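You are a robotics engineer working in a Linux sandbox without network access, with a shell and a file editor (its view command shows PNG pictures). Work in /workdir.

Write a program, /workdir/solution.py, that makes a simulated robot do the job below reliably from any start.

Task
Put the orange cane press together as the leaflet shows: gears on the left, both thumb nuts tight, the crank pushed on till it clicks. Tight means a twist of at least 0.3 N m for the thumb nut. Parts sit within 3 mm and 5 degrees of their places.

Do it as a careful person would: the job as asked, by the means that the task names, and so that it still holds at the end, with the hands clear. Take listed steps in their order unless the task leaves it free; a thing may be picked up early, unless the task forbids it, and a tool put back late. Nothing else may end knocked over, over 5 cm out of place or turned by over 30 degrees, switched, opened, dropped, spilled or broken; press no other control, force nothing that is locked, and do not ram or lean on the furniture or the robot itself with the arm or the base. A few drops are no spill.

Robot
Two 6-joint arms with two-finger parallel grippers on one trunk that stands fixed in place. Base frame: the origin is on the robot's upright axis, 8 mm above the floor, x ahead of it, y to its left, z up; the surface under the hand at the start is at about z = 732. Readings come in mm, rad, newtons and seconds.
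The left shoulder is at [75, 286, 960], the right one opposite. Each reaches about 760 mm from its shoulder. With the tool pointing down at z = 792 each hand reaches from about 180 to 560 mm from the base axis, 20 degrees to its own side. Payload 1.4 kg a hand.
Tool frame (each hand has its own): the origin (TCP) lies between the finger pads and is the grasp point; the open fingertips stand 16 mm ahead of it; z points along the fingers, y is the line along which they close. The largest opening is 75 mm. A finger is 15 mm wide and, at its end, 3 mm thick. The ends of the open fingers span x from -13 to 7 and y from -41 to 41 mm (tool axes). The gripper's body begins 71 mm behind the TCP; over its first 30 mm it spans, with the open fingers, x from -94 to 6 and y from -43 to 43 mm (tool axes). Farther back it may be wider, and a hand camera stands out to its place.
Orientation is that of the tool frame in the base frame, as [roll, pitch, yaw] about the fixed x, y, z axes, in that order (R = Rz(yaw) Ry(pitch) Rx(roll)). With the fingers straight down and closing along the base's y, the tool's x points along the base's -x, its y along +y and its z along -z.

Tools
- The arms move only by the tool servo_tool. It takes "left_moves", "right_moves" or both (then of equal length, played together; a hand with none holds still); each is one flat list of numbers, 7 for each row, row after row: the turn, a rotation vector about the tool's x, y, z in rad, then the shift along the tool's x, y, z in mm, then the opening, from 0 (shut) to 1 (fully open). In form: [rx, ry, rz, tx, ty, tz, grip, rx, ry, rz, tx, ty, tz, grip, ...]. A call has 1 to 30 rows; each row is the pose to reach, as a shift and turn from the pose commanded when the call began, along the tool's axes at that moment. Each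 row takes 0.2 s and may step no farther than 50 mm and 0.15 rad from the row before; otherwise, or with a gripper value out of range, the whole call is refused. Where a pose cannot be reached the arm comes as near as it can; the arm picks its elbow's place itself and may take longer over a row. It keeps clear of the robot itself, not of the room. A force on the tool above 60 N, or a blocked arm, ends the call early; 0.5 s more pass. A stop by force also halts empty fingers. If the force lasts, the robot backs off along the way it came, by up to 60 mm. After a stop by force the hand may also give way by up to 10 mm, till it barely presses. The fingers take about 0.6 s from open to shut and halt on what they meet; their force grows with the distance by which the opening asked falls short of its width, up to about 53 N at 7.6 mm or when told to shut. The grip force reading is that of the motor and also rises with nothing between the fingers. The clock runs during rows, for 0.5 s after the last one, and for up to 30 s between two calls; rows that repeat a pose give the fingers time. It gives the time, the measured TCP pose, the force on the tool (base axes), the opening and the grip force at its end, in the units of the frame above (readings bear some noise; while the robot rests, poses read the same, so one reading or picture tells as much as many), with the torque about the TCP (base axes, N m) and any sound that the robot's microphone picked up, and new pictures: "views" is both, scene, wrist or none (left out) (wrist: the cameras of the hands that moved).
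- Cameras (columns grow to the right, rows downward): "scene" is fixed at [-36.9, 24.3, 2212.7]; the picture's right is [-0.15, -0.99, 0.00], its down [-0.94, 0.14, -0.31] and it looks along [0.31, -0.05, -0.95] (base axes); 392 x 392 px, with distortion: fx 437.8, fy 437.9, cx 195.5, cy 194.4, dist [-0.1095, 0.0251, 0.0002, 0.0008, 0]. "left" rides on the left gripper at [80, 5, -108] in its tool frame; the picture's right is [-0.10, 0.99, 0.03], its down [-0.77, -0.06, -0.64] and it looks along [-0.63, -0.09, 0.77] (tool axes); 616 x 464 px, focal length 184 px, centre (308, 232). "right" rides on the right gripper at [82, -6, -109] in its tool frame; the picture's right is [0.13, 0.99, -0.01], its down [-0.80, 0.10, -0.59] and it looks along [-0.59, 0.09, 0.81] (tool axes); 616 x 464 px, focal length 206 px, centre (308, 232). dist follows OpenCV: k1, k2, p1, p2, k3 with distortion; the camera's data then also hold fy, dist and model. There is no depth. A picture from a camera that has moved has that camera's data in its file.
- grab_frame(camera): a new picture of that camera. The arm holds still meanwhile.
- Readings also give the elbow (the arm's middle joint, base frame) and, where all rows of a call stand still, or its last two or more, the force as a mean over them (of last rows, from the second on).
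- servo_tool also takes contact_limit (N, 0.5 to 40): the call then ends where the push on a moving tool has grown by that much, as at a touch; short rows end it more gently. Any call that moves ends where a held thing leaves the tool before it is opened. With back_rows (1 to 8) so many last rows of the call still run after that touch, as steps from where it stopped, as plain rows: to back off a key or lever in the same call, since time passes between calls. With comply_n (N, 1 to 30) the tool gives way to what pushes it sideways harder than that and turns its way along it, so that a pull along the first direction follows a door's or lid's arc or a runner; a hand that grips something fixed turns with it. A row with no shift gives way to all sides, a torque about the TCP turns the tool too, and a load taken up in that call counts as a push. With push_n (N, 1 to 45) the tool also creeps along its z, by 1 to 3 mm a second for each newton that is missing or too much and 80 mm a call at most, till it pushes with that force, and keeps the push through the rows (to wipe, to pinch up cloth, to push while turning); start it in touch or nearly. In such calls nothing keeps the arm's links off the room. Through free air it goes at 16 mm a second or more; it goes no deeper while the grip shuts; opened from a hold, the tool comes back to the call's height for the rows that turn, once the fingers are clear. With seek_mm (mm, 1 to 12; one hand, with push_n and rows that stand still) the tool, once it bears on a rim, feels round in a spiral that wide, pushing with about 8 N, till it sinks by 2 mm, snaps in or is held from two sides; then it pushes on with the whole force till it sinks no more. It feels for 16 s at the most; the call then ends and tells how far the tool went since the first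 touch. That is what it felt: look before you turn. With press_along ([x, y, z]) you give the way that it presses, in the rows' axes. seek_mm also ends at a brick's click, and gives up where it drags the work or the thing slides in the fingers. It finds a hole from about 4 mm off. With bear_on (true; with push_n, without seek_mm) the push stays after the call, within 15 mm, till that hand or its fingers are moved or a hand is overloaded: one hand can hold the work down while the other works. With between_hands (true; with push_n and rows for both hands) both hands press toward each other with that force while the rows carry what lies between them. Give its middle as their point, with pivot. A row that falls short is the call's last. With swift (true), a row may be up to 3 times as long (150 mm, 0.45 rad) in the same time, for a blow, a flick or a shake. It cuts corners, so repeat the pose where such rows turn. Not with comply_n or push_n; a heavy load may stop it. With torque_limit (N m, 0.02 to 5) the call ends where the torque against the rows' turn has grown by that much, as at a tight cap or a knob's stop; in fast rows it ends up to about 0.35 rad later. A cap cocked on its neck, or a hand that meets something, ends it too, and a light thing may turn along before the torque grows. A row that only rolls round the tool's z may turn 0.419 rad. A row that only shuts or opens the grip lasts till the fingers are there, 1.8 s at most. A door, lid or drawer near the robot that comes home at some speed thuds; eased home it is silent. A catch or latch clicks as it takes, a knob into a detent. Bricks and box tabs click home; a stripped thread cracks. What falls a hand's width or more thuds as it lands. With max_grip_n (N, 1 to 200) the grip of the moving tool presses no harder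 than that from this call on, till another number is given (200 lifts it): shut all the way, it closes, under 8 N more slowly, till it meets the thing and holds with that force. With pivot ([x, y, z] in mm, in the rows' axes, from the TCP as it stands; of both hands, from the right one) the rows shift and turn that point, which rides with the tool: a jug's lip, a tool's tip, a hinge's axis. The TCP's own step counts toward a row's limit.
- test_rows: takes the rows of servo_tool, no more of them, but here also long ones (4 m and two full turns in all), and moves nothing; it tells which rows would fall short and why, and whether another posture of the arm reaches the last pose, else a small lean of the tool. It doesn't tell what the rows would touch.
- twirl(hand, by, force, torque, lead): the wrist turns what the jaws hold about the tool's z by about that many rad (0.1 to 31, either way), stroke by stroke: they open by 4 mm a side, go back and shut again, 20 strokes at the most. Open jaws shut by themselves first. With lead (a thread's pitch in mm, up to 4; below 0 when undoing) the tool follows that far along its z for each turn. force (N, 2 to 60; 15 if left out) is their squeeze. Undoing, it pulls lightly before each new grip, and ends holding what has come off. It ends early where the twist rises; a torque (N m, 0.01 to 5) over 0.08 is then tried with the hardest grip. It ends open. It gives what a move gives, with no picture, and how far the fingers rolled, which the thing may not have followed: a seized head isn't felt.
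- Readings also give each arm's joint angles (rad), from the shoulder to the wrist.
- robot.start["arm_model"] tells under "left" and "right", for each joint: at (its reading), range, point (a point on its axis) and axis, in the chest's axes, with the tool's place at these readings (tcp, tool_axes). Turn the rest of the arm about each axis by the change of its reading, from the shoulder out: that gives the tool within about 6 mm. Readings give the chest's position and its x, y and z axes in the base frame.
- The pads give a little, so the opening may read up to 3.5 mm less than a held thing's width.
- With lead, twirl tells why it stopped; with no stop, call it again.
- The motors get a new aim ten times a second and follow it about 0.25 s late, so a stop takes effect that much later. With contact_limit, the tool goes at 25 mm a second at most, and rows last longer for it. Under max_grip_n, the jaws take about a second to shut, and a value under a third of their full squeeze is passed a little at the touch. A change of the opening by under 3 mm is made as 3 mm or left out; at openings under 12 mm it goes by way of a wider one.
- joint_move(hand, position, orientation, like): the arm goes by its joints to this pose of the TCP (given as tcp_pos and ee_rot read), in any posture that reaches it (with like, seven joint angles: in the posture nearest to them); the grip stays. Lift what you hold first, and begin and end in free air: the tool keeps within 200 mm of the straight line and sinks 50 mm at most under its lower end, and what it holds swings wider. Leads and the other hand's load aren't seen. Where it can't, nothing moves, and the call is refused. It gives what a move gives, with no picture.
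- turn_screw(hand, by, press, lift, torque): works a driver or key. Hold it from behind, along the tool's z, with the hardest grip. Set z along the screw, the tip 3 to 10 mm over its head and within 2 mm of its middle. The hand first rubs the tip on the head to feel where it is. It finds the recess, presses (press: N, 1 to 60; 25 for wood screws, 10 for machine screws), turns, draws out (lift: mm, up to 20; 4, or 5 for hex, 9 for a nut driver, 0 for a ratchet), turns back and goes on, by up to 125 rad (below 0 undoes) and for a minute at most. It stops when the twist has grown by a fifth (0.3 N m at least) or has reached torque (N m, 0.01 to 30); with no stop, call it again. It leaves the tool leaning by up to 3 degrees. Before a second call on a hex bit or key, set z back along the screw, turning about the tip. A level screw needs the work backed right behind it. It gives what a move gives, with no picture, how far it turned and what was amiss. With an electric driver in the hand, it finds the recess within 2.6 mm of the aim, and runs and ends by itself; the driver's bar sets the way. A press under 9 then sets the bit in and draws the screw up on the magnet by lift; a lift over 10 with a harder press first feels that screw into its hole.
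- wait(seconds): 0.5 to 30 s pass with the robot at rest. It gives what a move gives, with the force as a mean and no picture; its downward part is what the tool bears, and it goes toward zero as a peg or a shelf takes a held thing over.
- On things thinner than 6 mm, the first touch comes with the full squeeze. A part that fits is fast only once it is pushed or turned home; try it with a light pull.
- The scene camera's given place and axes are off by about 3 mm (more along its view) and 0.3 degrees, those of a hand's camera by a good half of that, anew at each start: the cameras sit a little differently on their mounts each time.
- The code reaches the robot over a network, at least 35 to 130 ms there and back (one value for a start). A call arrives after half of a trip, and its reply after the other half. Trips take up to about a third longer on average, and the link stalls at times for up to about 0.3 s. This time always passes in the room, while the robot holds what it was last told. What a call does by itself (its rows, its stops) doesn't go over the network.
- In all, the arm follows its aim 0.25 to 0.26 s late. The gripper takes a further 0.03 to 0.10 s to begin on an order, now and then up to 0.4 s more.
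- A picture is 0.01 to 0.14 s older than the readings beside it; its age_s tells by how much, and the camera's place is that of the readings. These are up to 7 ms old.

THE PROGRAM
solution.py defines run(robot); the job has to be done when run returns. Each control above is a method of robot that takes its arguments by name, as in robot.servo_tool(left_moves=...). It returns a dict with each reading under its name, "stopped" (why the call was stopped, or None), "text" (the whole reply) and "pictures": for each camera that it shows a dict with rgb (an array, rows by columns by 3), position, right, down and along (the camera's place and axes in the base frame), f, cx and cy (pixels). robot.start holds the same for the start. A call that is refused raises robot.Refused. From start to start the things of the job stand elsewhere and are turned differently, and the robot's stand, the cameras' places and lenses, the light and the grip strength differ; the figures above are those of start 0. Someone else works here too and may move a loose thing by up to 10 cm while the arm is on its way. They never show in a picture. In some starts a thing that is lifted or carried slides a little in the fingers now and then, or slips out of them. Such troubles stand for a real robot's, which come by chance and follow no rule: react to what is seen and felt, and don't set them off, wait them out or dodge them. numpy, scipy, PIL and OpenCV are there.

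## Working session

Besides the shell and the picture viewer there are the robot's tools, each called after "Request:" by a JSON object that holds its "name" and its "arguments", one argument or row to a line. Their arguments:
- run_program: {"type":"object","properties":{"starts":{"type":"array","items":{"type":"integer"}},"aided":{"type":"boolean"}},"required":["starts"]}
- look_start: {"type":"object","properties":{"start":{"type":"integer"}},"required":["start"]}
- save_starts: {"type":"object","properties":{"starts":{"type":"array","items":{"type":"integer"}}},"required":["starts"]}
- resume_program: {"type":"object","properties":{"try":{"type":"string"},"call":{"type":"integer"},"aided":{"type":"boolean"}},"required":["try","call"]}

Start 0 reads:
clock: 0.0
left_tcp_pos: [262.6, 75.7, 1023.9]
left_ee_rot: [3.141, 0.007, 3.129]
left_wrist_force: [0.3, 0.0, -1.2]
left_moment: [-0.03, -0.02, 0.03]
left_gripper_width: 75.0
left_finger_force: 0.1
left_joint angles: [0.742, 0.25, 0.0, 1.368, 1.52, 1.576, 0.73]
left_elbow: [123.1, 241.9, 1215.9]
right_tcp_pos: [279.2, -183.8, 1023.9]
right_ee_rot: [-3.136, 0.002, -3.131]
right_wrist_force: [0.9, -0.3, 0.0]
right_moment: [0.01, 0.01, 0.02]
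right_gripper_width: 75.0
right_finger_force: 0.0
right_joint angles: [0.421, 0.073, 0.0, 1.574, 1.496, 1.578, 0.412]
right_elbow: [95.8, -283.9, 1223.2]
chest position: [0.0, -0.0, 960.0]
chest axes: [[1.0, -0.0004, 0.0], [0.0004, 1.0, 0.0], [0.0, 0.0, 1.0]]
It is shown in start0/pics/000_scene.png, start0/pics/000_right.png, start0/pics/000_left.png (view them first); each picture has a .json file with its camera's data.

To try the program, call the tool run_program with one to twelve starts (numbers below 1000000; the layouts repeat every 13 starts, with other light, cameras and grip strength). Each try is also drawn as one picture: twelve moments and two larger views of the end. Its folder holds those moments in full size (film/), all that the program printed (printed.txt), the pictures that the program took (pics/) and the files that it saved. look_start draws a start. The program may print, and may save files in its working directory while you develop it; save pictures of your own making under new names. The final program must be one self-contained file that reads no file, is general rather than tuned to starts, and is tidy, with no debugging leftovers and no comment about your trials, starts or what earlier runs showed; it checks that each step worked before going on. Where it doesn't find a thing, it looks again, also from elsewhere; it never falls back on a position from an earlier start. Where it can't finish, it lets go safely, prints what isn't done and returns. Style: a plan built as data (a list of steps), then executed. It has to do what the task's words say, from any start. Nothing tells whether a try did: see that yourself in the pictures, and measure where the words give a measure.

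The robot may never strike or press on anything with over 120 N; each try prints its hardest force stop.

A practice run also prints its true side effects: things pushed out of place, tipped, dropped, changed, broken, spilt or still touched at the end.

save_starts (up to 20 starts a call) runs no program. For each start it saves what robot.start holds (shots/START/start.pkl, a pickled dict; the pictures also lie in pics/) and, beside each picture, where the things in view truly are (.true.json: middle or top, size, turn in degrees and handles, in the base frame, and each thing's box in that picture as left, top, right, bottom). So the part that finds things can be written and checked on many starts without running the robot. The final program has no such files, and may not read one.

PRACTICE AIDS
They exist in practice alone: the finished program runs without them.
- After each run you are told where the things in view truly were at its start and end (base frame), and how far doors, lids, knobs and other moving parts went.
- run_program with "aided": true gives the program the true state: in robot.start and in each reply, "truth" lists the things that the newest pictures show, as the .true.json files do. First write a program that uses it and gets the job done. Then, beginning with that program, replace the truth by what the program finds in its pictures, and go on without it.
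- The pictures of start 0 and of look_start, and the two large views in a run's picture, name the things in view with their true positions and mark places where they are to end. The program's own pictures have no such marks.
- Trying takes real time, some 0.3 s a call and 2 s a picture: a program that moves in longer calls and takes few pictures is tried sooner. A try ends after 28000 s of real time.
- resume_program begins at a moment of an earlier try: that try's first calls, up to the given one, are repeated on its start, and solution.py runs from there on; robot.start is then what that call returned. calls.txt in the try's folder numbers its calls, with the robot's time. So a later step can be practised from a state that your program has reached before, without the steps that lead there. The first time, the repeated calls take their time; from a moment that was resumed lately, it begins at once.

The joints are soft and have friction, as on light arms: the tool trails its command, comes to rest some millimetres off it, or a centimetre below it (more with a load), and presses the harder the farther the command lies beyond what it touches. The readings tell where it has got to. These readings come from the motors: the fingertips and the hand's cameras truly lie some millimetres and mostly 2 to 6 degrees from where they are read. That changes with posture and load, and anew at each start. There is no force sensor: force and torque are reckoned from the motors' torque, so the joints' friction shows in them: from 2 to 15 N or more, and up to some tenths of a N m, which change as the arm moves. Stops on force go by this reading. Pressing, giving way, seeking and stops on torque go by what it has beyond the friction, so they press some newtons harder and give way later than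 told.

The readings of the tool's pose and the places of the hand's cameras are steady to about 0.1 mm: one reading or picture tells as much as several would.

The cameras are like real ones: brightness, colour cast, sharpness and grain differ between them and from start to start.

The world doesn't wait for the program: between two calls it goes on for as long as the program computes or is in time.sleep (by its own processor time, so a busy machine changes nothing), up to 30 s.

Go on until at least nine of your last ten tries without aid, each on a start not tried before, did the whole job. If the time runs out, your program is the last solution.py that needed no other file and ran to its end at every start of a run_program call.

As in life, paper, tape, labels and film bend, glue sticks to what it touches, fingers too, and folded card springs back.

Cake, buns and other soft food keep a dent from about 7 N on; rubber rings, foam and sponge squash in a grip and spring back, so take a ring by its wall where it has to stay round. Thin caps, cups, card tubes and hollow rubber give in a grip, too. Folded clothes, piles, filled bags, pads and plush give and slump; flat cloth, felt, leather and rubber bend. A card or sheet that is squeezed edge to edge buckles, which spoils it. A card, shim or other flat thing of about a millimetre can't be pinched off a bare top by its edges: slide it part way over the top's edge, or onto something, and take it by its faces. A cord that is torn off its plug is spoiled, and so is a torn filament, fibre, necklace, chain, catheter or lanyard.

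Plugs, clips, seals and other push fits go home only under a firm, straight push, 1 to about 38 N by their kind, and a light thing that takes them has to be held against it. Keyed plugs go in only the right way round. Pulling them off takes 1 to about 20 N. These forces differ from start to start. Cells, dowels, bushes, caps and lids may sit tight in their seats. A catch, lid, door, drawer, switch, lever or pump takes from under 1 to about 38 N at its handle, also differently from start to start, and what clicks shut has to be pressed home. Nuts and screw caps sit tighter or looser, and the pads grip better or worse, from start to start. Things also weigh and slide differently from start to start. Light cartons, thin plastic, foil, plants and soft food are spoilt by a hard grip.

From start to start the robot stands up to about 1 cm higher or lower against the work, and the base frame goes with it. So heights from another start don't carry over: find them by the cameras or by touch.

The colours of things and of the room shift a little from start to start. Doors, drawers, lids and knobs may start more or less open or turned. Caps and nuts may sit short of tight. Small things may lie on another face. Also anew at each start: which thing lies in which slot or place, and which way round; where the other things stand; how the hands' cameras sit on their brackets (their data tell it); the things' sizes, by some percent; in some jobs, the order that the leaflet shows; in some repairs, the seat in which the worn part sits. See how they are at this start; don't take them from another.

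```bash
cd /workdir; ls -laR . | head -50; cat start0/pics/*.json; nproc; free -g; python3 -c "import cv2, numpy, scipy; print(cv2.__version__, numpy.__version__, scipy.__version__)"; pip list 2>/dev/null
```

```text
.:
total 16
drwxr-xr-x  4 agent agent 4096 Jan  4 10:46 .
drwxr-xr-x 22 root  root  4096 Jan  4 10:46 ..
drwxr-xr-x  2 agent agent 4096 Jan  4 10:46 pics
drwxr-xr-x  3 agent agent 4096 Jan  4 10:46 start0

./pics:
total 8
drwxr-xr-x 2 agent agent 4096 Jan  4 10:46 .
drwxr-xr-x 4 agent agent 4096 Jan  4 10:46 ..

./start0:
total 12
drwxr-xr-x 3 agent agent 4096 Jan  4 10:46 .
drwxr-xr-x 4 agent agent 4096 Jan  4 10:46 ..
drwxr-xr-x 2 agent agent 4096 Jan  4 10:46 pics

./start0/pics:
total 1052
drwxr-xr-x 2 agent agent   4096 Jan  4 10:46 .
drwxr-xr-x 3 agent agent   4096 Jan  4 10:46 ..
-rw-r--r-- 1 agent agent    196 Jan  1  1970 000_left.json
-rw-r--r-- 1 agent agent 438107 Jan  1  1970 000_left.png
-rw-r--r-- 1 agent agent    197 Jan  1  1970 000_right.json
-rw-r--r-- 1 agent agent 380303 Jan  1  1970 000_right.png
-rw-r--r-- 1 agent agent    272 Jan  1  1970 000_scene.json
-rw-r--r-- 1 agent agent 233483 Jan  1  1970 000_scene.png
{"position": [182.6, 81.5, 1130.2], "right": [0.1156, 0.9929, -0.0274], "down": [0.7601, -0.0707, 0.646], "along": [0.6395, -0.0955, -0.7629], "f": 184.1, "cx": 308.0, "cy": 232.0, "age_s": 0.053}{"position": [196.9, -189.5, 1131.5], "right": [-0.1433, 0.9897, 0.0056], "down": [0.7971, 0.1121, 0.5934], "along": [0.5866, 0.0896, -0.8049], "f": 205.5, "cx": 308.0, "cy": 232.0, "age_s": 0.053}{"position": [-36.9, 24.3, 2212.7], "right": [-0.1481, -0.989, 0.0], "down": [-0.939, 0.1407, -0.3137], "along": [0.3103, -0.0465, -0.9495], "f": 437.8, "cx": 195.5, "cy": 194.4, "fy": 437.9, "dist": [-0.1095, 0.0251, 0.0002, 0.0008, 0], "model":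 "radial", "age_s": 0.122}2
               total        used        free      shared  buff/cache   available
Mem:               3           0           3           0           0           3
Swap:              0           0           0
4.12.0 2.3.5 1.16.1
```

View /workdir/start0/pics/000_scene.png

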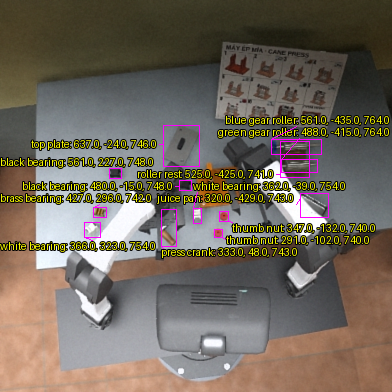

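View /workdir/start0/pics/000_right.png

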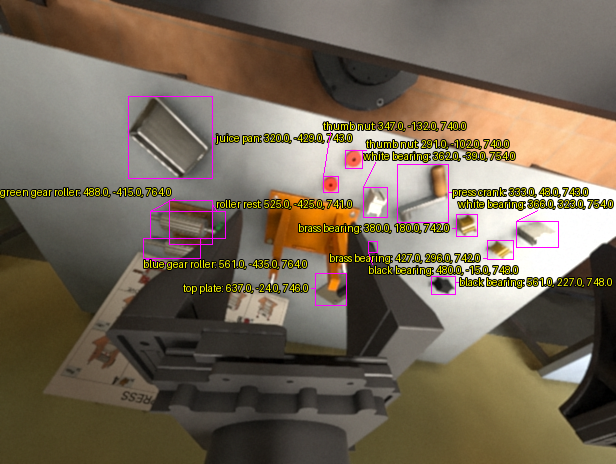

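View /workdir/start0/pics/000_left.png

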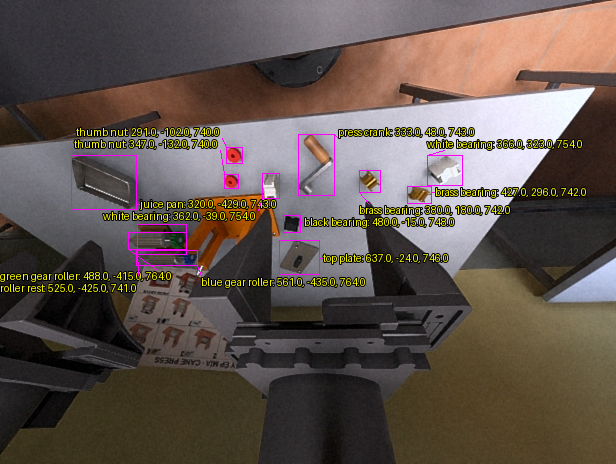

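Request:
{"name": "save_starts", "arguments": {
  "starts": [0,1,2,3,4,5,6,7,8,9,10,11,12]
}}

```text
shots/0: start.pkl, pics/000_scene.true.json, pics/000_right.true.json, pics/000_left.true.json
shots/1: start.pkl, pics/000_scene.true.json, pics/000_right.true.json, pics/000_left.true.json
shots/2: start.pkl, pics/000_scene.true.json, pics/000_right.true.json, pics/000_left.true.json
shots/3: start.pkl, pics/000_scene.true.json, pics/000_right.true.json, pics/000_left.true.json
shots/4: start.pkl, pics/000_scene.true.json, pics/000_right.true.json, pics/000_left.true.json
shots/5: start.pkl, pics/000_scene.true.json, pics/000_right.true.json, pics/000_left.true.json
shots/6: start.pkl, pics/000_scene.true.json, pics/000_right.true.json, pics/000_left.true.json
shots/7: start.pkl, pics/000_scene.true.json, pics/000_right.true.json, pics/000_left.true.json
shots/8: start.pkl, pics/000_scene.true.json, pics/000_right.true.json, pics/000_left.true.json
shots/9: start.pkl, pics/000_scene.true.json, pics/000_right.true.json, pics/000_left.true.json
shots/10: start.pkl, pics/000_scene.true.json, pics/000_right.true.json, pics/000_left.true.json
shots/11: start.pkl, pics/000_scene.true.json, pics/000_right.true.json, pics/000_left.true.json
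shots/12: start.pkl, pics/000_scene.true.json, pics/000_right.true.json, pics/000_left.true.json
```

```bash
cd /workdir; python3 -c "
import pickle,json,numpy as np
s=pickle.load(open('shots/0/start.pkl','rb'))
for k,v in s.items():
    if k=='pictures':
        for c,p in v.items(): print(c,{a:(b if a!='rgb' else b.shape) for a,b in p.items()})
    else: print(k,v)
for i in range(13):
    print('---',i)
    seen={}
    for c in ['scene','left','right']:
        for t in json.load(open(f'shots/{i}/pics/000_{c}.true.json'))['things']:
            t.pop('box',None)
            seen[(t['name'],tuple(t['centre']))]=t
    for k in sorted(seen): 
        t=seen[k]; print(' ',t['name'],[int(x) for x in t['centre']],[int(x) for x in t['size']],t['yaw'],t['tilt'],{a:b for a,b in t.items() if a not in('name','centre','size','yaw','tilt','foot_top_z')} or '')
"
python3 -c "
import cv2,numpy as np
ims=[cv2.imread(f'/workdir/shots/{i}/pics/000_scene.png') for i in range(12)]
ims=[cv2.resize(im[20:290,10:382],None,fx=1.7,fy=1.7,interpolation=cv2.INTER_CUBIC) for im in ims]
cv2.imwrite('/workdir/pics/m.png',np.vstack([np.hstack(ims[i*3:i*3+3]) for i in range(4)]))
"
```

```text
stopped None
text clock: 0.0
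left_tcp_pos: [262.6, 75.7, 1023.9]
left_ee_rot: [3.141, 0.007, 3.129]
left_wrist_force: [0.3, 0.0, -1.2]
left_moment: [-0.03, -0.02, 0.03]
left_gripper_width: 75.0
left_finger_force: 0.1
left_joint angles: [0.742, 0.25, 0.0, 1.368, 1.52, 1.576, 0.73]
left_elbow: [123.1, 241.9, 1215.9]
right_tcp_pos: [279.2, -183.8, 1023.9]
right_ee_rot: [-3.136, 0.002, -3.131]
right_wrist_force: [0.9, -0.3, 0.0]
right_moment: [0.01, 0.01, 0.02]
right_gripper_width: 75.0
right_finger_force: 0.0
right_joint angles: [0.421, 0.073, 0.0, 1.574, 1.496, 1.578, 0.412]
right_elbow: [95.8, -283.9, 1223.2]
chest position: [0.0, -0.0, 960.0]
chest axes: [[1.0, -0.0004, 0.0], [0.0004, 1.0, 0.0], [0.0, 0.0, 1.0]]
clock 0.0
left_tcp_pos [262.6, 75.7, 1023.9]
left_ee_rot [3.141, 0.007, 3.129]
left_wrist_force [0.3, 0.0, -1.2]
left_moment [-0.03, -0.02, 0.03]
left_gripper_width 75.0
left_finger_force 0.1
left_joint angles [0.742, 0.25, 0.0, 1.368, 1.52, 1.576, 0.73]
left_elbow [123.1, 241.9, 1215.9]
right_tcp_pos [279.2, -183.8, 1023.9]
right_ee_rot [-3.136, 0.002, -3.131]
right_wrist_force [0.9, -0.3, 0.0]
right_moment [0.01, 0.01, 0.02]
right_gripper_width 75.0
right_finger_force 0.0
right_joint angles [0.421, 0.073, 0.0, 1.574, 1.496, 1.578, 0.412]
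right_elbow [95.8, -283.9, 1223.2]
chest position [0.0, -0.0, 960.0]
chest axes [[1.0, -0.0004, 0.0], [0.0004, 1.0, 0.0], [0.0, 0.0, 1.0]]
scene {'position': array([ -36.9,   24.3, 2212.7]), 'right': array([-0.1481, -0.989 ,  0.    ]), 'down': array([-0.939 ,  0.1407, -0.3137]), 'along': array([ 0.3103, -0.0465, -0.9495]), 'f': 437.8, 'cx': 195.5, 'cy': 194.4, 'fy': 437.9, 'dist': array([-0.1095,  0.0251,  0.0002,  0.0008,  0.    ]), 'model': 'radial', 'age_s': 0.122, 'rgb': (392, 392, 3)}
right {'position': array([ 196.9, -189.5, 1131.5]), 'right': array([-0.1433,  0.9897,  0.0056]), 'down': array([0.7971, 0.1121, 0.5934]), 'along': array([ 0.5866,  0.0896, -0.8049]), 'f': 205.5, 'cx': 308.0, 'cy': 232.0, 'age_s': 0.053, 'rgb': (464, 616, 3)}
left {'position': array([ 182.6,   81.5, 1130.2]), 'right': array([ 0.1156,  0.9929, -0.0274]), 'down': array([ 0.7601, -0.0707,  0.646 ]), 'along': array([ 0.6395, -0.0955, -0.7629]), 'f': 184.1, 'cx': 308.0, 'cy': 232.0, 'age_s': 0.053, 'rgb': (464, 616, 3)}
arm_model {'left': {'at': [0.74194, 0.24888, 0.0, 1.36834, 1.52036, 1.57533, 0.72937], 'range': [[-2.58309, 3.01942], [-1.53589, 2.05949], [0.0, 0.0], [0.03491, 3.05433], [-1.53589, 1.53589], [0.03491, 3.10669], [-2.05949, 2.05949]], 'point': [[60.0, 300.0, -40.9], [74.7, 286.5, 0.0], [74.7, 286.5, 0.0], [122.7, 242.5, 255.9], [305.1, 75.3, 304.5], [334.5, 48.4, 230.6], [305.6, 75.1, 195.2]], 'axis': [[0.0, 0.0, -1.0], [0.6757, 0.7372, 0.0], [0.0, 0.0, 0.0], [0.6757, 0.7372, 0.0], [0.6757, 0.7372, 0.0], [0.7372, -0.6757, 0.0041], [-0.0061, -0.0006, 1.0]], 'slides': [False, False, False, False, False, False, False], 'tcp': [262.4, 75.7, 63.9], 'tool_axes': [[-0.9999, 0.0125, -0.0061], [0.0125, 0.9999, 0.0006], [0.0061, 0.0006, -1.0]]}, 'right': {'at': [0.4215, 0.07278, 0.0, 1.57429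, 1.49505, 1.57708, 0.4112], 'range': [[-2.58309, 3.01942], [-1.53589, 2.05949], [0.0, 0.0], [0.03491, 3.05433], [-1.53589, 1.53589], [0.03491, 3.10669], [-2.05949, 2.05949]], 'point': [[60.0, -300.0, -40.9], [78.2, -291.8, 0.0], [78.2, -291.8, 0.0], [95.8, -283.9, 263.3], [322.9, -182.1, 304.4], [358.9, -166.0, 230.4], [322.9, -182.4, 195.1]], 'axis': [[0.0, 0.0, 1.0], [-0.4091, 0.9125, 0.0], [0.0, 0.0, 0.0], [-0.4091, 0.9125, 0.0], [-0.4091, 0.9125, 0.0], [-0.9125, -0.4091, 0.0006], [0.002, -0.006, -1.0]], 'slides': [False, False, False, False, False, False, False], 'tcp': [279.2, -183.6, 64.0], 'tool_axes': [[-0.9999, -0.0103, -0.002], [-0.0103, 0.9999, -0.0061], [0.002, -0.006, -1.0]]}}
--- 0
  black bearing [480, -15, 748] [24, 38, 33] 160.0 0 
  black bearing [561, 227, 748] [24, 38, 33] 171.0 0 
  blue gear roller [561, -435, 764] [49, 48, 179] 180.0 90 
  brass bearing [380, 180, 742] [24, 38, 21] 132.0 0 
  brass bearing [427, 296, 742] [24, 38, 21] -20.0 0 
  green gear roller [488, -415, 764] [48, 49, 153] -178.0 90 
  juice pan [320, -429, 743] [90, 106, 23] 139.0 0 
  press crank [333, 48, 743] [96, 23, 88] 126.0 90 
  roller rest [525, -425, 741] [89, 141, 18] -95.0 0 
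  thumb nut [291, -102, 740] [29, 29, 16] 36.0 0 
  thumb nut [347, -132, 740] [29, 29, 16] -89.0 0 
  top plate [637, -24, 746] [144, 83, 29] 148.0 0 
  white bearing [362, -39, 754] [24, 38, 45] 85.0 0 
  white bearing [366, 323, 754] [24, 38, 45] -145.0 0 
--- 1
  black bearing [418, 110, 766] [24, 38, 33] 58.0 0 
  black bearing [520, 134, 766] [24, 38, 33] 23.0 0 
  blue gear roller [585, -341, 783] [49, 48, 178] -116.0 90 
  brass bearing [354, -107, 760] [24, 38, 21] 117.0 0 
  brass bearing [438, -263, 760] [24, 38, 21] 131.0 0 
  green gear roller [510, -335, 783] [48, 49, 152] -98.0 90 
  juice pan [687, -39, 761] [90, 105, 23] 59.0 0 
  press crank [326, 65, 761] [96, 23, 88] 160.0 90 
  press leaflet [838, -381, 882] [420, 193, 265] -70.0 0 
  roller rest [547, -338, 759] [93, 140, 19] -84.0 0 
  thumb nut [426, 183, 758] [29, 29, 16] 3.0 0 
  thumb nut [585, 121, 758] [29, 29, 16] 59.0 0 
  top plate [377, -363, 764] [144, 82, 29] -143.0 0 
  white bearing [315, -192, 772] [24, 38, 44] -103.0 0 
  white bearing [444, 3, 772] [24, 38, 44] 156.0 0 
--- 2
  black bearing [348, -70, 749] [26, 41, 35] -141.0 0 
  black bearing [564, 244, 749] [26, 41, 35] 117.0 0 
  blue gear roller [605, -374, 765] [53, 52, 192] -160.0 90 
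  brass bearing [415, -296, 743] [26, 41, 23] 163.0 0 
  brass bearing [495, 137, 743] [26, 41, 23] 4.0 0 
  green gear roller [534, -355, 765] [52, 53, 164] -161.0 90 
  juice pan [382, -407, 744] [97, 114, 25] -108.0 0 
  press crank [383, 66, 744] [103, 25, 95] 33.0 90 
  thumb nut [392, 197, 741] [31, 31, 18] -55.0 0 
  thumb nut [403, -140, 741] [31, 31, 18] 49.0 0 
  top plate [672, -68, 747] [155, 89, 31] 17.0 0 
  white bearing [373, 272, 756] [26, 41, 48] -101.0 0 
  white bearing [528, 73, 756] [26, 41, 48] -174.0 0 
--- 3
  black bearing [400, 215, 754] [25, 39, 33] -39.0 0 
  black bearing [621, 315, 754] [25, 39, 33] -108.0 0 
  blue gear roller [596, -289, 770] [50, 49, 183] -52.0 90 
  brass bearing [315, 195, 748] [25, 39, 22] -114.0 0 
  brass bearing [683, 176, 748] [25, 39, 22] 147.0 0 
  green gear roller [542, -333, 770] [49, 50, 156] -68.0 90 
  juice pan [394, -353, 749] [92, 108, 24] -89.0 0 
  press crank [331, 56, 749] [98, 24, 90] 37.0 90 
  press leaflet [840, -264, 870] [420, 193, 265] -89.0 0 
  roller rest [569, -311, 745] [96, 129, 17] -39.0 0 
  thumb nut [342, -91, 745] [29, 29, 17] 83.0 0 
  thumb nut [384, -185, 745] [29, 29, 17] 97.0 0 
  top plate [524, 78, 752] [147, 85, 29] -25.0 0 
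  white bearing [393, 287, 760] [25, 39, 46] -175.0 0 
  white bearing [499, 360, 760] [25, 39, 46] 79.0 0 
--- 4
  black bearing [370, 389, 756] [24, 38, 32] -112.0 0 
  black bearing [437, 242, 756] [24, 38, 32] -43.0 0 
  blue gear roller [432, -172, 771] [48, 47, 175] -104.0 90 
  brass bearing [245, -30, 750] [24, 38, 21] 150.0 0 
  brass bearing [562, 362, 750] [24, 38, 21] -164.0 0 
  green gear roller [361, -184, 771] [47, 48, 150] -90.0 90 
  juice pan [250, 247, 751] [88, 103, 23] -103.0 0 
  press crank [226, -142, 751] [94, 23, 87] -178.0 90 
  press leaflet [684, -200, 873] [420, 193, 265] -85.0 0 
  roller rest [396, -178, 749] [87, 135, 17] -70.0 0 
  thumb nut [215, 37, 748] [28, 28, 16] -88.0 0 
  thumb nut [233, 161, 748] [28, 28, 16] -133.0 0 
  top plate [588, 159, 754] [141, 81, 28] -86.0 0 
  white bearing [459, 44, 762] [24, 38, 44] -64.0 0 
  white bearing [475, 311, 762] [24, 38, 44] 11.0 0 
--- 5
  black bearing [297, 262, 761] [26, 42, 35] 5.0 0 
  black bearing [478, 282, 761] [26, 42, 35] 88.0 0 
  blue gear roller [619, -219, 779] [53, 52, 194] -48.0 90 
  brass bearing [283, 176, 755] [26, 42, 23] 161.0 0 
  brass bearing [378, 307, 755] [26, 42, 23] -67.0 0 
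  green gear roller [558, -261, 779] [52, 53, 166] -43.0 90 
  juice pan [380, 173, 756] [98, 115, 25] 179.0 0 
  press crank [370, -266, 756] [104, 25, 96] 170.0 90 
  press leaflet [831, -233, 876] [420, 193, 265] -79.0 0 
  roller rest [588, -240, 753] [90, 137, 19] -44.0 0 
  thumb nut [315, -142, 753] [31, 31, 18] -105.0 0 
  thumb nut [353, 18, 753] [31, 31, 18] 94.0 0 
  top plate [636, 133, 759] [156, 90, 31] 65.0 0 
  white bearing [367, 365, 768] [26, 42, 48] 174.0 0 
  white bearing [711, 255, 768] [26, 42, 48] -74.0 0 
--- 6
  black bearing [386, 227, 766] [26, 41, 35] -26.0 0 
  black bearing [483, -219, 766] [26, 41, 35] 139.0 0 
  blue gear roller [733, -167, 784] [52, 51, 191] -50.0 90 
  brass bearing [215, 49, 760] [26, 41, 23] 63.0 0 
  brass bearing [438, -123, 760] [26, 41, 23] 162.0 0 
  green gear roller [672, -203, 784] [51, 52, 164] -48.0 90 
  juice pan [328, -7, 761] [97, 113, 25] 1.0 0 
  press crank [579, -331, 761] [103, 25, 95] -119.0 90 
  roller rest [702, -185, 758] [91, 132, 18] -49.0 0 
  thumb nut [237, 156, 758] [31, 31, 17] -132.0 0 
  thumb nut [345, 326, 758] [31, 31, 17] 88.0 0 
  top plate [607, 241, 764] [154, 88, 31] 101.0 0 
  white bearing [459, 190, 773] [26, 41, 48] -150.0 0 
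  white bearing [535, 99, 773] [26, 41, 48] -27.0 0 
--- 7
  black bearing [375, 289, 750] [24, 37, 32] -45.0 0 
  black bearing [521, 228, 750] [24, 37, 32] 9.0 0 
  blue gear roller [523, -362, 768] [47, 47, 174] 24.0 90 
  brass bearing [310, -176, 745] [24, 37, 20] 24.0 0 
  brass bearing [455, 50, 745] [24, 37, 20] 164.0 0 
  green gear roller [457, -378, 768] [47, 47, 148] 23.0 90 
  juice pan [386, 97, 745] [88, 103, 22] -14.0 0 
  press crank [320, -399, 745] [93, 22, 86] 171.0 90 
  thumb nut [272, -123, 742] [28, 28, 16] -135.0 0 
  thumb nut [358, -18, 742] [28, 28, 16] 153.0 0 
  top plate [558, -79, 748] [140, 80, 28] -85.0 0 
  white bearing [281, 274, 756] [24, 37, 43] -137.0 0 
  white bearing [309, -282, 756] [24, 37, 43] 104.0 0 
--- 8
  black bearing [315, 40, 750] [25, 39, 33] 46.0 0 
  black bearing [481, 147, 750] [25, 39, 33] -150.0 0 
  blue gear roller [546, -240, 766] [50, 49, 182] -68.0 90 
  brass bearing [316, 488, 744] [25, 39, 21] -47.0 0 
  brass bearing [462, 275, 744] [25, 39, 21] -85.0 0 
  green gear roller [474, -254, 766] [49, 50, 155] -71.0 90 
  juice pan [278, 196, 745] [92, 108, 23] -96.0 0 
  press crank [281, -199, 745] [98, 23, 90] 175.0 90 
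  press leaflet [749, -223, 866] [420, 193, 265] -98.0 0 
  roller rest [510, -247, 742] [92, 136, 18] -68.0 0 
  thumb nut [245, 92, 742] [29, 29, 17] -104.0 0 
  thumb nut [302, -65, 742] [29, 29, 17] -159.0 0 
  top plate [647, 164, 748] [147, 84, 29] -32.0 0 
  white bearing [387, 391, 756] [25, 39, 45] -156.0 0 
  white bearing [427, 116, 756] [25, 39, 45] -81.0 0 
--- 9
  black bearing [346, 240, 747] [25, 39, 33] 87.0 0 
  black bearing [405, 265, 747] [25, 39, 33] -167.0 0 
  blue gear roller [599, -283, 763] [50, 49, 183] -84.0 90 
  brass bearing [416, -86, 741] [25, 39, 22] 40.0 0 
  brass bearing [420, -186, 741] [25, 39, 22] 77.0 0 
  green gear roller [524, -278, 763] [49, 50, 156] -87.0 90 
  juice pan [426, 135, 742] [92, 108, 24] -93.0 0 
  press crank [392, -310, 742] [98, 24, 90] 172.0 90 
  thumb nut [385, -12, 739] [29, 29, 17] 175.0 0 
  thumb nut [437, 410, 739] [29, 29, 17] -91.0 0 
  top plate [676, 46, 745] [147, 85, 29] 104.0 0 
  white bearing [347, 337, 753] [25, 39, 46] -119.0 0 
  white bearing [565, 142, 753] [25, 39, 46] -179.0 0 
--- 10
  black bearing [331, 247, 765] [24, 38, 32] 82.0 0 
  black bearing [428, 323, 765] [24, 38, 32] 17.0 0 
  blue gear roller [627, -389, 783] [48, 47, 177] -102.0 90 
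  brass bearing [346, -97, 759] [24, 38, 21] -71.0 0 
  brass bearing [450, -324, 759] [24, 38, 21] -16.0 0 
  green gear roller [561, -361, 783] [47, 48, 151] -111.0 90 
  juice pan [362, 50, 760] [89, 104, 23] -130.0 0 
  press crank [651, 202, 760] [95, 23, 87] 1.0 90 
  press leaflet [789, -262, 882] [420, 193, 265] -85.0 0 
  roller rest [594, -375, 759] [97, 133, 19] -101.0 0 
  thumb nut [381, 170, 757] [28, 28, 16] -74.0 0 
  thumb nut [571, 39, 757] [28, 28, 16] -25.0 0 
  top plate [421, -423, 763] [142, 82, 28] 15.0 0 
  white bearing [479, 38, 771] [24, 38, 44] -81.0 0 
  white bearing [529, 335, 771] [24, 38, 44] 131.0 0 
--- 11
  black bearing [324, 108, 761] [26, 41, 35] 124.0 0 
  black bearing [327, 320, 761] [26, 41, 35] -104.0 0 
  blue gear roller [601, -201, 777] [52, 51, 191] -142.0 90 
  brass bearing [341, -75, 755] [26, 41, 22] -46.0 0 
  brass bearing [387, -149, 755] [26, 41, 22] 133.0 0 
  green gear roller [525, -228, 777] [51, 52, 163] -89.0 90 
  juice pan [393, 209, 756] [96, 113, 25] 131.0 0 
  press crank [376, -234, 756] [102, 25, 94] 173.0 90 
  press leaflet [843, -285, 877] [420, 193, 265] -81.0 0 
  roller rest [561, -211, 753] [89, 147, 18] -55.0 0 
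  thumb nut [316, -24, 753] [31, 31, 17] -99.0 0 
  thumb nut [605, 341, 753] [31, 31, 17] 28.0 0 
  top plate [648, 114, 759] [154, 88, 31] -113.0 0 
  white bearing [311, 384, 768] [26, 41, 47] -151.0 0 
  white bearing [496, 243, 768] [26, 41, 47] -91.0 0 
--- 12
  black bearing [393, 249, 748] [26, 41, 35] 15.0 0 
  black bearing [448, 204, 748] [26, 41, 35] 130.0 0 
  blue gear roller [600, -310, 764] [52, 51, 191] -97.0 90 
  brass bearing [306, -183, 742] [26, 41, 22] 15.0 0 
  brass bearing [491, 55, 742] [26, 41, 22] 93.0 0 
  green gear roller [530, -293, 764] [51, 52, 163] -93.0 90 
  juice pan [290, -346, 743] [96, 113, 25] 78.0 0 
  press crank [351, 99, 743] [103, 25, 94] -165.0 90 
  roller rest [565, -301, 739] [86, 135, 17] -93.0 0 
  thumb nut [320, -47, 739] [31, 31, 17] -32.0 0 
  thumb nut [534, 302, 739] [31, 31, 17] 135.0 0 
  top plate [709, -6, 746] [154, 88, 31] 166.0 0 
  white bearing [314, 219, 754] [26, 41, 48] -26.0 0 
  white bearing [540, -80, 754] [26, 41, 48] 25.0 0 
```

View /workdir/pics/m.png

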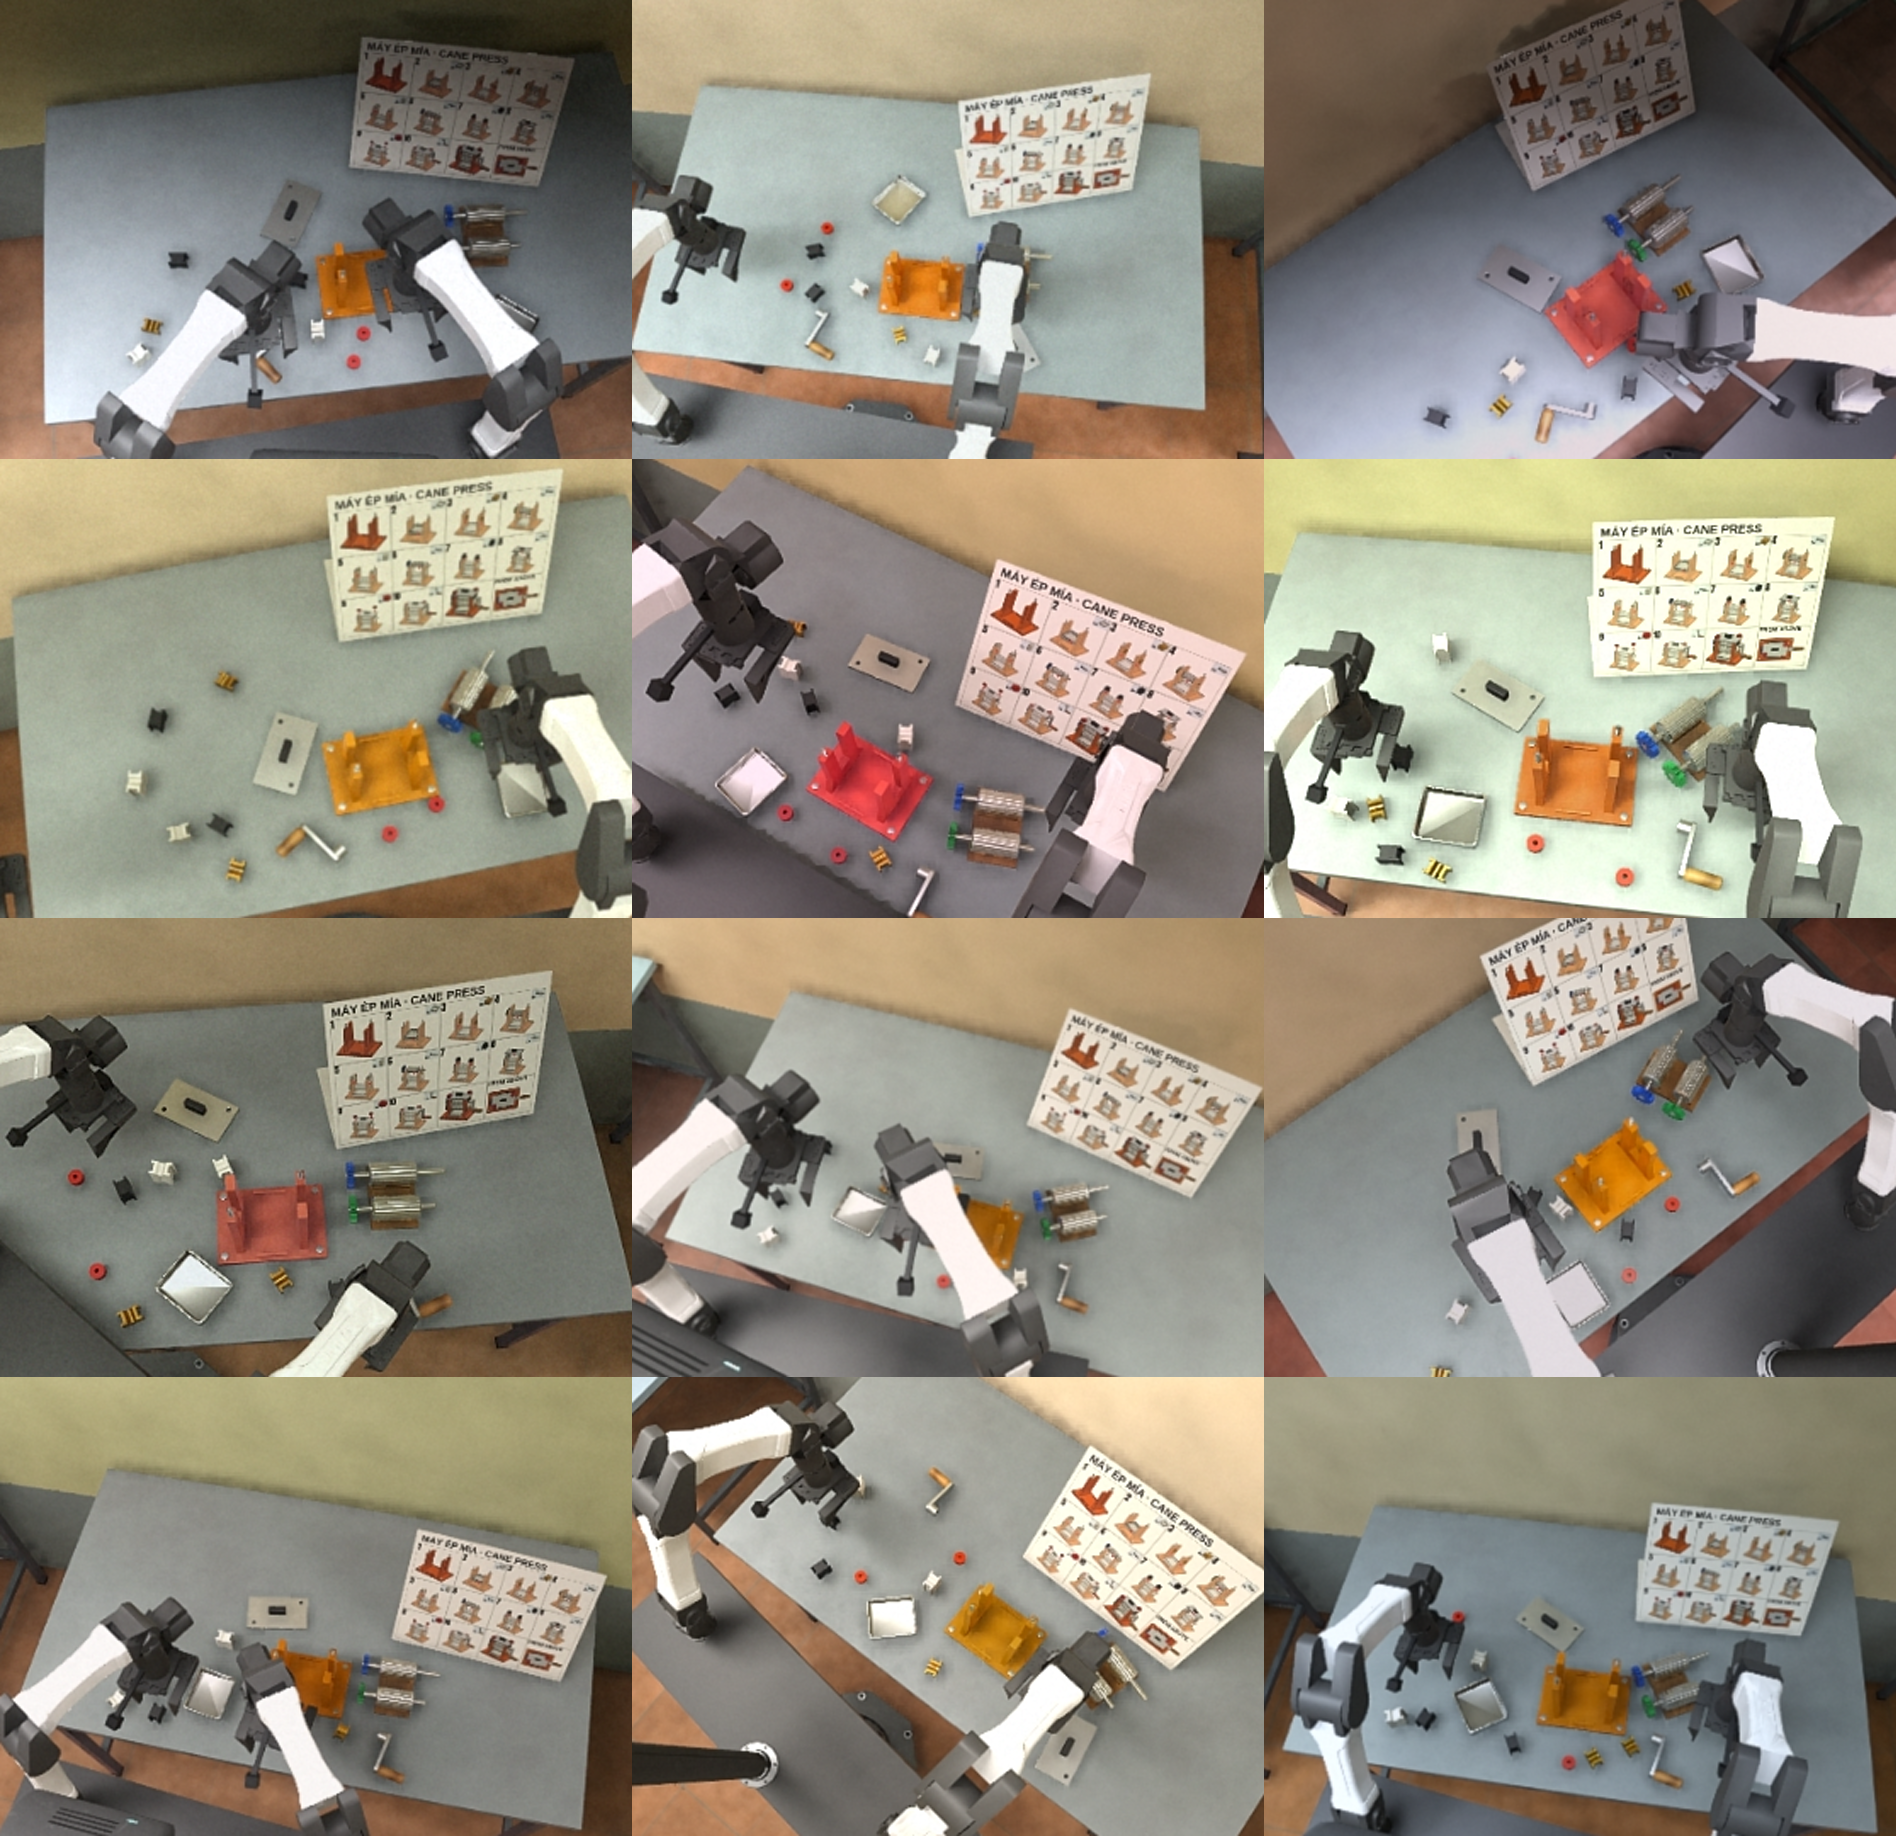

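```bash
cd /workdir; python3 -c "
import pickle,json,numpy as np
from scipy.spatial.transform import Rotation as Ro
np.set_printoptions(precision=2,suppress=True,linewidth=200)
for i in range(13):
    s=pickle.load(open(f'shots/{i}/start.pkl','rb'))
    print('---',i, s['chest position'], s['chest axes'])
    p=s['pictures']['scene']; print(p['position'],p['along'],p['f'],p['rgb'].shape,p.get('dist'),p.get('model'))
    for h in ['left','right']:
        p=s['pictures'][h]; R=Ro.from_euler('xyz',s[h+'_ee_rot']).as_matrix(); t=np.array(s[h+'_tcp_pos'])
        print(h,t,np.array(s[h+'_ee_rot']),R.T@(p['position']-t),R.T@p['along'],p['f'],p['rgb'].shape,p.get('dist'), np.array(s[h+'_joint angles']))
"
python3 -c "
import cv2,numpy as np
ims=[cv2.imread(f'/workdir/shots/{i}/pics/000_right.png') for i in range(12)]
ims=[cv2.resize(im,(616,464)) for im in ims]
cv2.imwrite('/workdir/pics/m.png',np.vstack([np.hstack(ims[i*3:i*3+3]) for i in range(4)]))
"
```

```text
--- 0 [0.0, -0.0, 960.0] [[1.0, -0.0004, 0.0], [0.0004, 1.0, 0.0], [0.0, 0.0, 1.0]]
[ -36.9   24.3 2212.7] [ 0.31 -0.05 -0.95] 437.8 (392, 392, 3) [-0.11  0.03  0.    0.    0.  ] radial
left [ 262.6   75.7 1023.9] [3.14 0.01 3.13] [  79.32    4.86 -106.85] [-0.64 -0.09  0.77] 184.1 (464, 616, 3) None [0.74 0.25 0.   1.37 1.52 1.58 0.73]
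right [ 279.2 -183.8 1023.9] [-3.14  0.   -3.13] [  82.14   -5.43 -107.74] [-0.59  0.09  0.81] 205.5 (464, 616, 3) None [0.42 0.07 0.   1.57 1.5  1.58 0.41]
--- 1 [0.0, -0.1, 960.0] [[1.0, 0.0, 0.0], [0.0, 1.0, 0.0], [0.0, 0.0, 1.0]]
[ 153.7 -266.8 1965. ] [ 0.24  0.04 -0.97] 311.0 (392, 392, 3) [-0.09  0.04  0.    0.    0.  ] radial
left [396.5 296.8 883. ] [-3.14  0.    3.12] [  83.12    5.53 -109.23] [-0.61 -0.02  0.79] 202.6 (464, 616, 3) None [ 0.01  0.47  0.    1.64  1.04  1.57 -0.01]
right [ 396.5 -305.   882.6] [-3.13  0.   -3.14] [  84.62   -6.55 -107.53] [-0.65  0.13  0.75] 193.7 (464, 616, 3) None [-0.01  0.47  0.    1.64  1.04  1.58 -0.01]
--- 2 [-0.1, -0.2, 960.1] [[1.0, 0.0002, 0.0], [-0.0002, 1.0, 0.0], [0.0, 0.0, 1.0]]
[ 262.4  129.5 1979.6] [ 0.21 -0.2  -0.96] 370.1 (392, 392, 3) [-0.11  0.03 -0.    0.    0.  ] radial
left [ 259.   455.8 1029.4] [ 3.13  0.   -3.13] [  83.1    11.46 -111.08] [-0.68 -0.04  0.74] 181.4 (464, 616, 3) None [-0.56  0.07  0.    1.55  1.51  1.58 -0.56]
right [ 244.9 -120.1 1029.6] [-3.14  0.   -3.13] [  87.14   -4.69 -109.76] [-0.61  0.13  0.78] 203.2 (464, 616, 3) None [0.67 0.09 0.   1.53 1.52 1.57 0.66]
--- 3 [-0.1, 0.1, 960.0] [[1.0, 0.0, 0.0], [0.0, 1.0, 0.0], [0.0, 0.0, 1.0]]
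[ 167.1   47.3 1956.9] [ 0.25 -0.03 -0.97] 391.0 (392, 392, 3) [-0.11  0.04  0.    0.    0.  ] radial
left [ 246.   479.3 1028.8] [ 3.13  0.   -3.14] [  81.99    2.59 -105.98] [-0.67 -0.08  0.74] 188.0 (464, 616, 3) None [-0.66  0.09  0.    1.54  1.51  1.58 -0.65]
right [ 396.4 -303.9  882.8] [-3.13  0.   -3.13] [  83.29  -13.35 -109.74] [-0.58  0.02  0.81] 184.6 (464, 616, 3) None [-0.01  0.47  0.    1.64  1.04  1.58 -0.01]
--- 4 [-0.1, 0.0, 960.1] [[1.0, 0.0, 0.0], [0.0, 1.0, 0.0], [0.0, 0.0, 1.0]]
[  74.6 -232.1 1851.1] [ 0.33  0.19 -0.92] 380.2 (392, 392, 3) [-0.1   0.05  0.   -0.    0.  ] radial
left [ 316.9  235.3 1029.7] [-3.13  0.    3.14] [  76.24    8.45 -106.32] [-0.6  -0.02  0.8 ] 185.2 (464, 616, 3) None [0.21 0.15 0.   1.47 1.52 1.56 0.2 ]
right [ 396.8 -301.2  882.7] [-3.13  0.   -3.13] [  81.41   -9.33 -107.9 ] [-0.56  0.07  0.82] 210.8 (464, 616, 3) None [ 0.    0.47  0.    1.63  1.04  1.58 -0.01]
--- 5 [-0.0, 0.0, 960.0] [[1.0, 0.0, 0.0], [0.0, 1.0, 0.0], [0.0, 0.0, 1.0]]
[  33.9  -86.8 1903.3] [ 0.38  0.05 -0.92] 404.1 (392, 392, 3) [-0.12  0.03 -0.    0.    0.  ] radial
left [397.1 305.  883.3] [3.13 0.   3.14] [  85.93   13.01 -111.21] [-0.58 -0.01  0.81] 187.2 (464, 616, 3) None [-0.01  0.47  0.    1.64  1.04  1.58 -0.01]
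right [ 396.6 -300.4  882.5] [-3.13 -0.   -3.12] [  80.78   -4.31 -105.39] [-0.6   0.11  0.79] 182.8 (464, 616, 3) None [ 0.01  0.47  0.    1.63  1.04  1.58 -0.01]
--- 6 [-0.1, -0.1, 960.1] [[1.0, 0.0, 0.0], [0.0, 1.0, 0.0], [0.0, 0.0, 1.0]]
[ 256.4 -332.9 1873.3] [ 0.27  0.21 -0.94] 365.0 (392, 392, 3) [-0.11  0.02 -0.   -0.    0.  ] radial
left [396.4 297.4 883.8] [-3.13  0.    3.13] [  74.35    2.83 -105.89] [-0.67 -0.08  0.74] 220.9 (464, 616, 3) None [ 0.    0.46  0.    1.64  1.04  1.56 -0.01]
right [ 395.6 -300.   882.1] [-3.13 -0.01 -3.12] [  81.15   -1.7  -105.98] [-0.67  0.03  0.74] 209.9 (464, 616, 3) None [ 0.01  0.47  0.    1.64  1.04  1.58 -0.01]
--- 7 [0.2, 0.1, 960.1] [[1.0, -0.0005, 0.0], [0.0005, 1.0, 0.0], [0.0, 0.0, 1.0]]
[  31.1 -218.5 1907.7] [ 0.34  0.08 -0.94] 324.3 (392, 392, 3) [-0.1   0.03  0.    0.    0.  ] radial
left [ 298.9  153.9 1024.8] [3.13 0.01 3.14] [  78.18    9.78 -109.07] [-0.55 -0.    0.83] 213.0 (464, 616, 3) None [0.48 0.19 0.   1.44 1.51 1.58 0.48]
right [ 254.6  -97.6 1023.5] [-3.14  0.   -3.13] [  86.6   -11.47 -109.33] [-0.63  0.06  0.78] 218.3 (464, 616, 3) None [0.71 0.17 0.   1.46 1.51 1.57 0.7 ]
--- 8 [0.1, 0.2, 959.9] [[1.0, 0.0, 0.0], [0.0, 1.0, 0.0], [0.0, 0.0, 1.0]]
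[ 162.4  248.8 1898.8] [ 0.21 -0.16 -0.97] 352.8 (392, 392, 3) [-0.1   0.02 -0.    0.    0.  ] radial
left [ 307.9  245.3 1027.2] [-3.13 -0.    3.14] [  87.57   10.78 -111.37] [-0.54 -0.03  0.84] 212.9 (464, 616, 3) None [0.18 0.11 0.   1.52 1.51 1.56 0.17]
right [ 395.7 -300.2  882.5] [ 3.13 -0.   -3.14] [  76.94   -4.38 -106.64] [-0.65  0.12  0.75] 185.5 (464, 616, 3) None [-0.01  0.47  0.    1.64  1.04  1.56 -0.01]
--- 9 [0.1, -0.1, 960.3] [[1.0, 0.0, 0.0], [0.0, 1.0, 0.0], [0.0, 0.0, 1.0]]
[ -19.8 -267.9 2256.8] [ 0.35  0.1  -0.93] 404.0 (392, 392, 3) [-0.13  0.04 -0.    0.    0.  ] radial
left [ 296.3  151.9 1024.8] [-3.14  0.    3.13] [  77.95    2.65 -105.42] [-0.66 -0.03  0.75] 179.1 (464, 616, 3) None [0.48 0.18 0.   1.45 1.51 1.57 0.47]
right [ 259.9  -81.  1024.1] [-3.14  0.   -3.13] [  83.97   -6.03 -111.06] [-0.58  0.03  0.81] 196.6 (464, 616, 3) None [0.73 0.23 0.   1.39 1.52 1.57 0.72]
--- 10 [0.1, 0.1, 960.1] [[1.0, 0.0, 0.0], [0.0, 1.0, 0.0], [0.0, 0.0, 1.0]]
[ 216.  -264.5 1862.9] [ 0.14  0.14 -0.98] 302.8 (392, 392, 3) [-0.09  0.03 -0.    0.    0.  ] radial
left [396.6 301.2 882.7] [3.14 0.   3.13] [  86.86    5.19 -111.08] [-0.64 -0.13  0.76] 222.8 (464, 616, 3) None [ 0.    0.47  0.    1.64  1.04  1.57 -0.01]
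right [ 396.4 -301.6  882.9] [ 3.13 -0.   -3.14] [  83.52   -6.96 -105.9 ] [-0.6   0.03  0.8 ] 181.0 (464, 616, 3) None [-0.01  0.47  0.    1.63  1.04  1.56 -0.01]
--- 11 [0.0, 0.1, 960.0] [[1.0, 0.0, 0.0], [0.0, 1.0, 0.0], [0.0, 0.0, 1.0]]
[  19.2 -102.4 1898.1] [ 0.4   0.11 -0.91] 309.8 (392, 392, 3) [-0.1   0.04  0.   -0.    0.  ] radial
left [397.  301.1 882.9] [-3.13  0.    3.14] [  82.29    3.99 -109.52] [-0.62 -0.07  0.78] 186.1 (464, 616, 3) None [-0.01  0.47  0.    1.63  1.04  1.56 -0.01]
right [ 396.2 -303.1  882.8] [-3.14  0.    3.14] [  78.3    -2.54 -105.3 ] [-0.63  0.1   0.77] 194.3 (464, 616, 3) None [-0.01  0.47  0.    1.64  1.04  1.57 -0.01]
--- 12 [-0.0, -0.1, 960.2] [[1.0, -0.0004, 0.0], [0.0004, 1.0, 0.0], [0.0, 0.0, 1.0]]
[ 149.1  371.4 2161.2] [ 0.17 -0.37 -0.91] 464.0 (392, 392, 3) [-0.07  0.01 -0.   -0.    0.  ] radial
left [ 293.5  158.7 1028.7] [-3.13 -0.    3.14] [  76.57    6.04 -106.76] [-0.61 -0.06  0.79] 209.4 (464, 616, 3) None [0.46 0.16 0.   1.45 1.52 1.56 0.46]
right [ 298.2 -147.2 1027. ] [ 3.14  0.   -3.13] [  82.07   -9.05 -107.84] [-0.59  0.03  0.8 ] 183.3 (464, 616, 3) None [0.5  0.2  0.   1.41 1.52 1.57 0.49]
```

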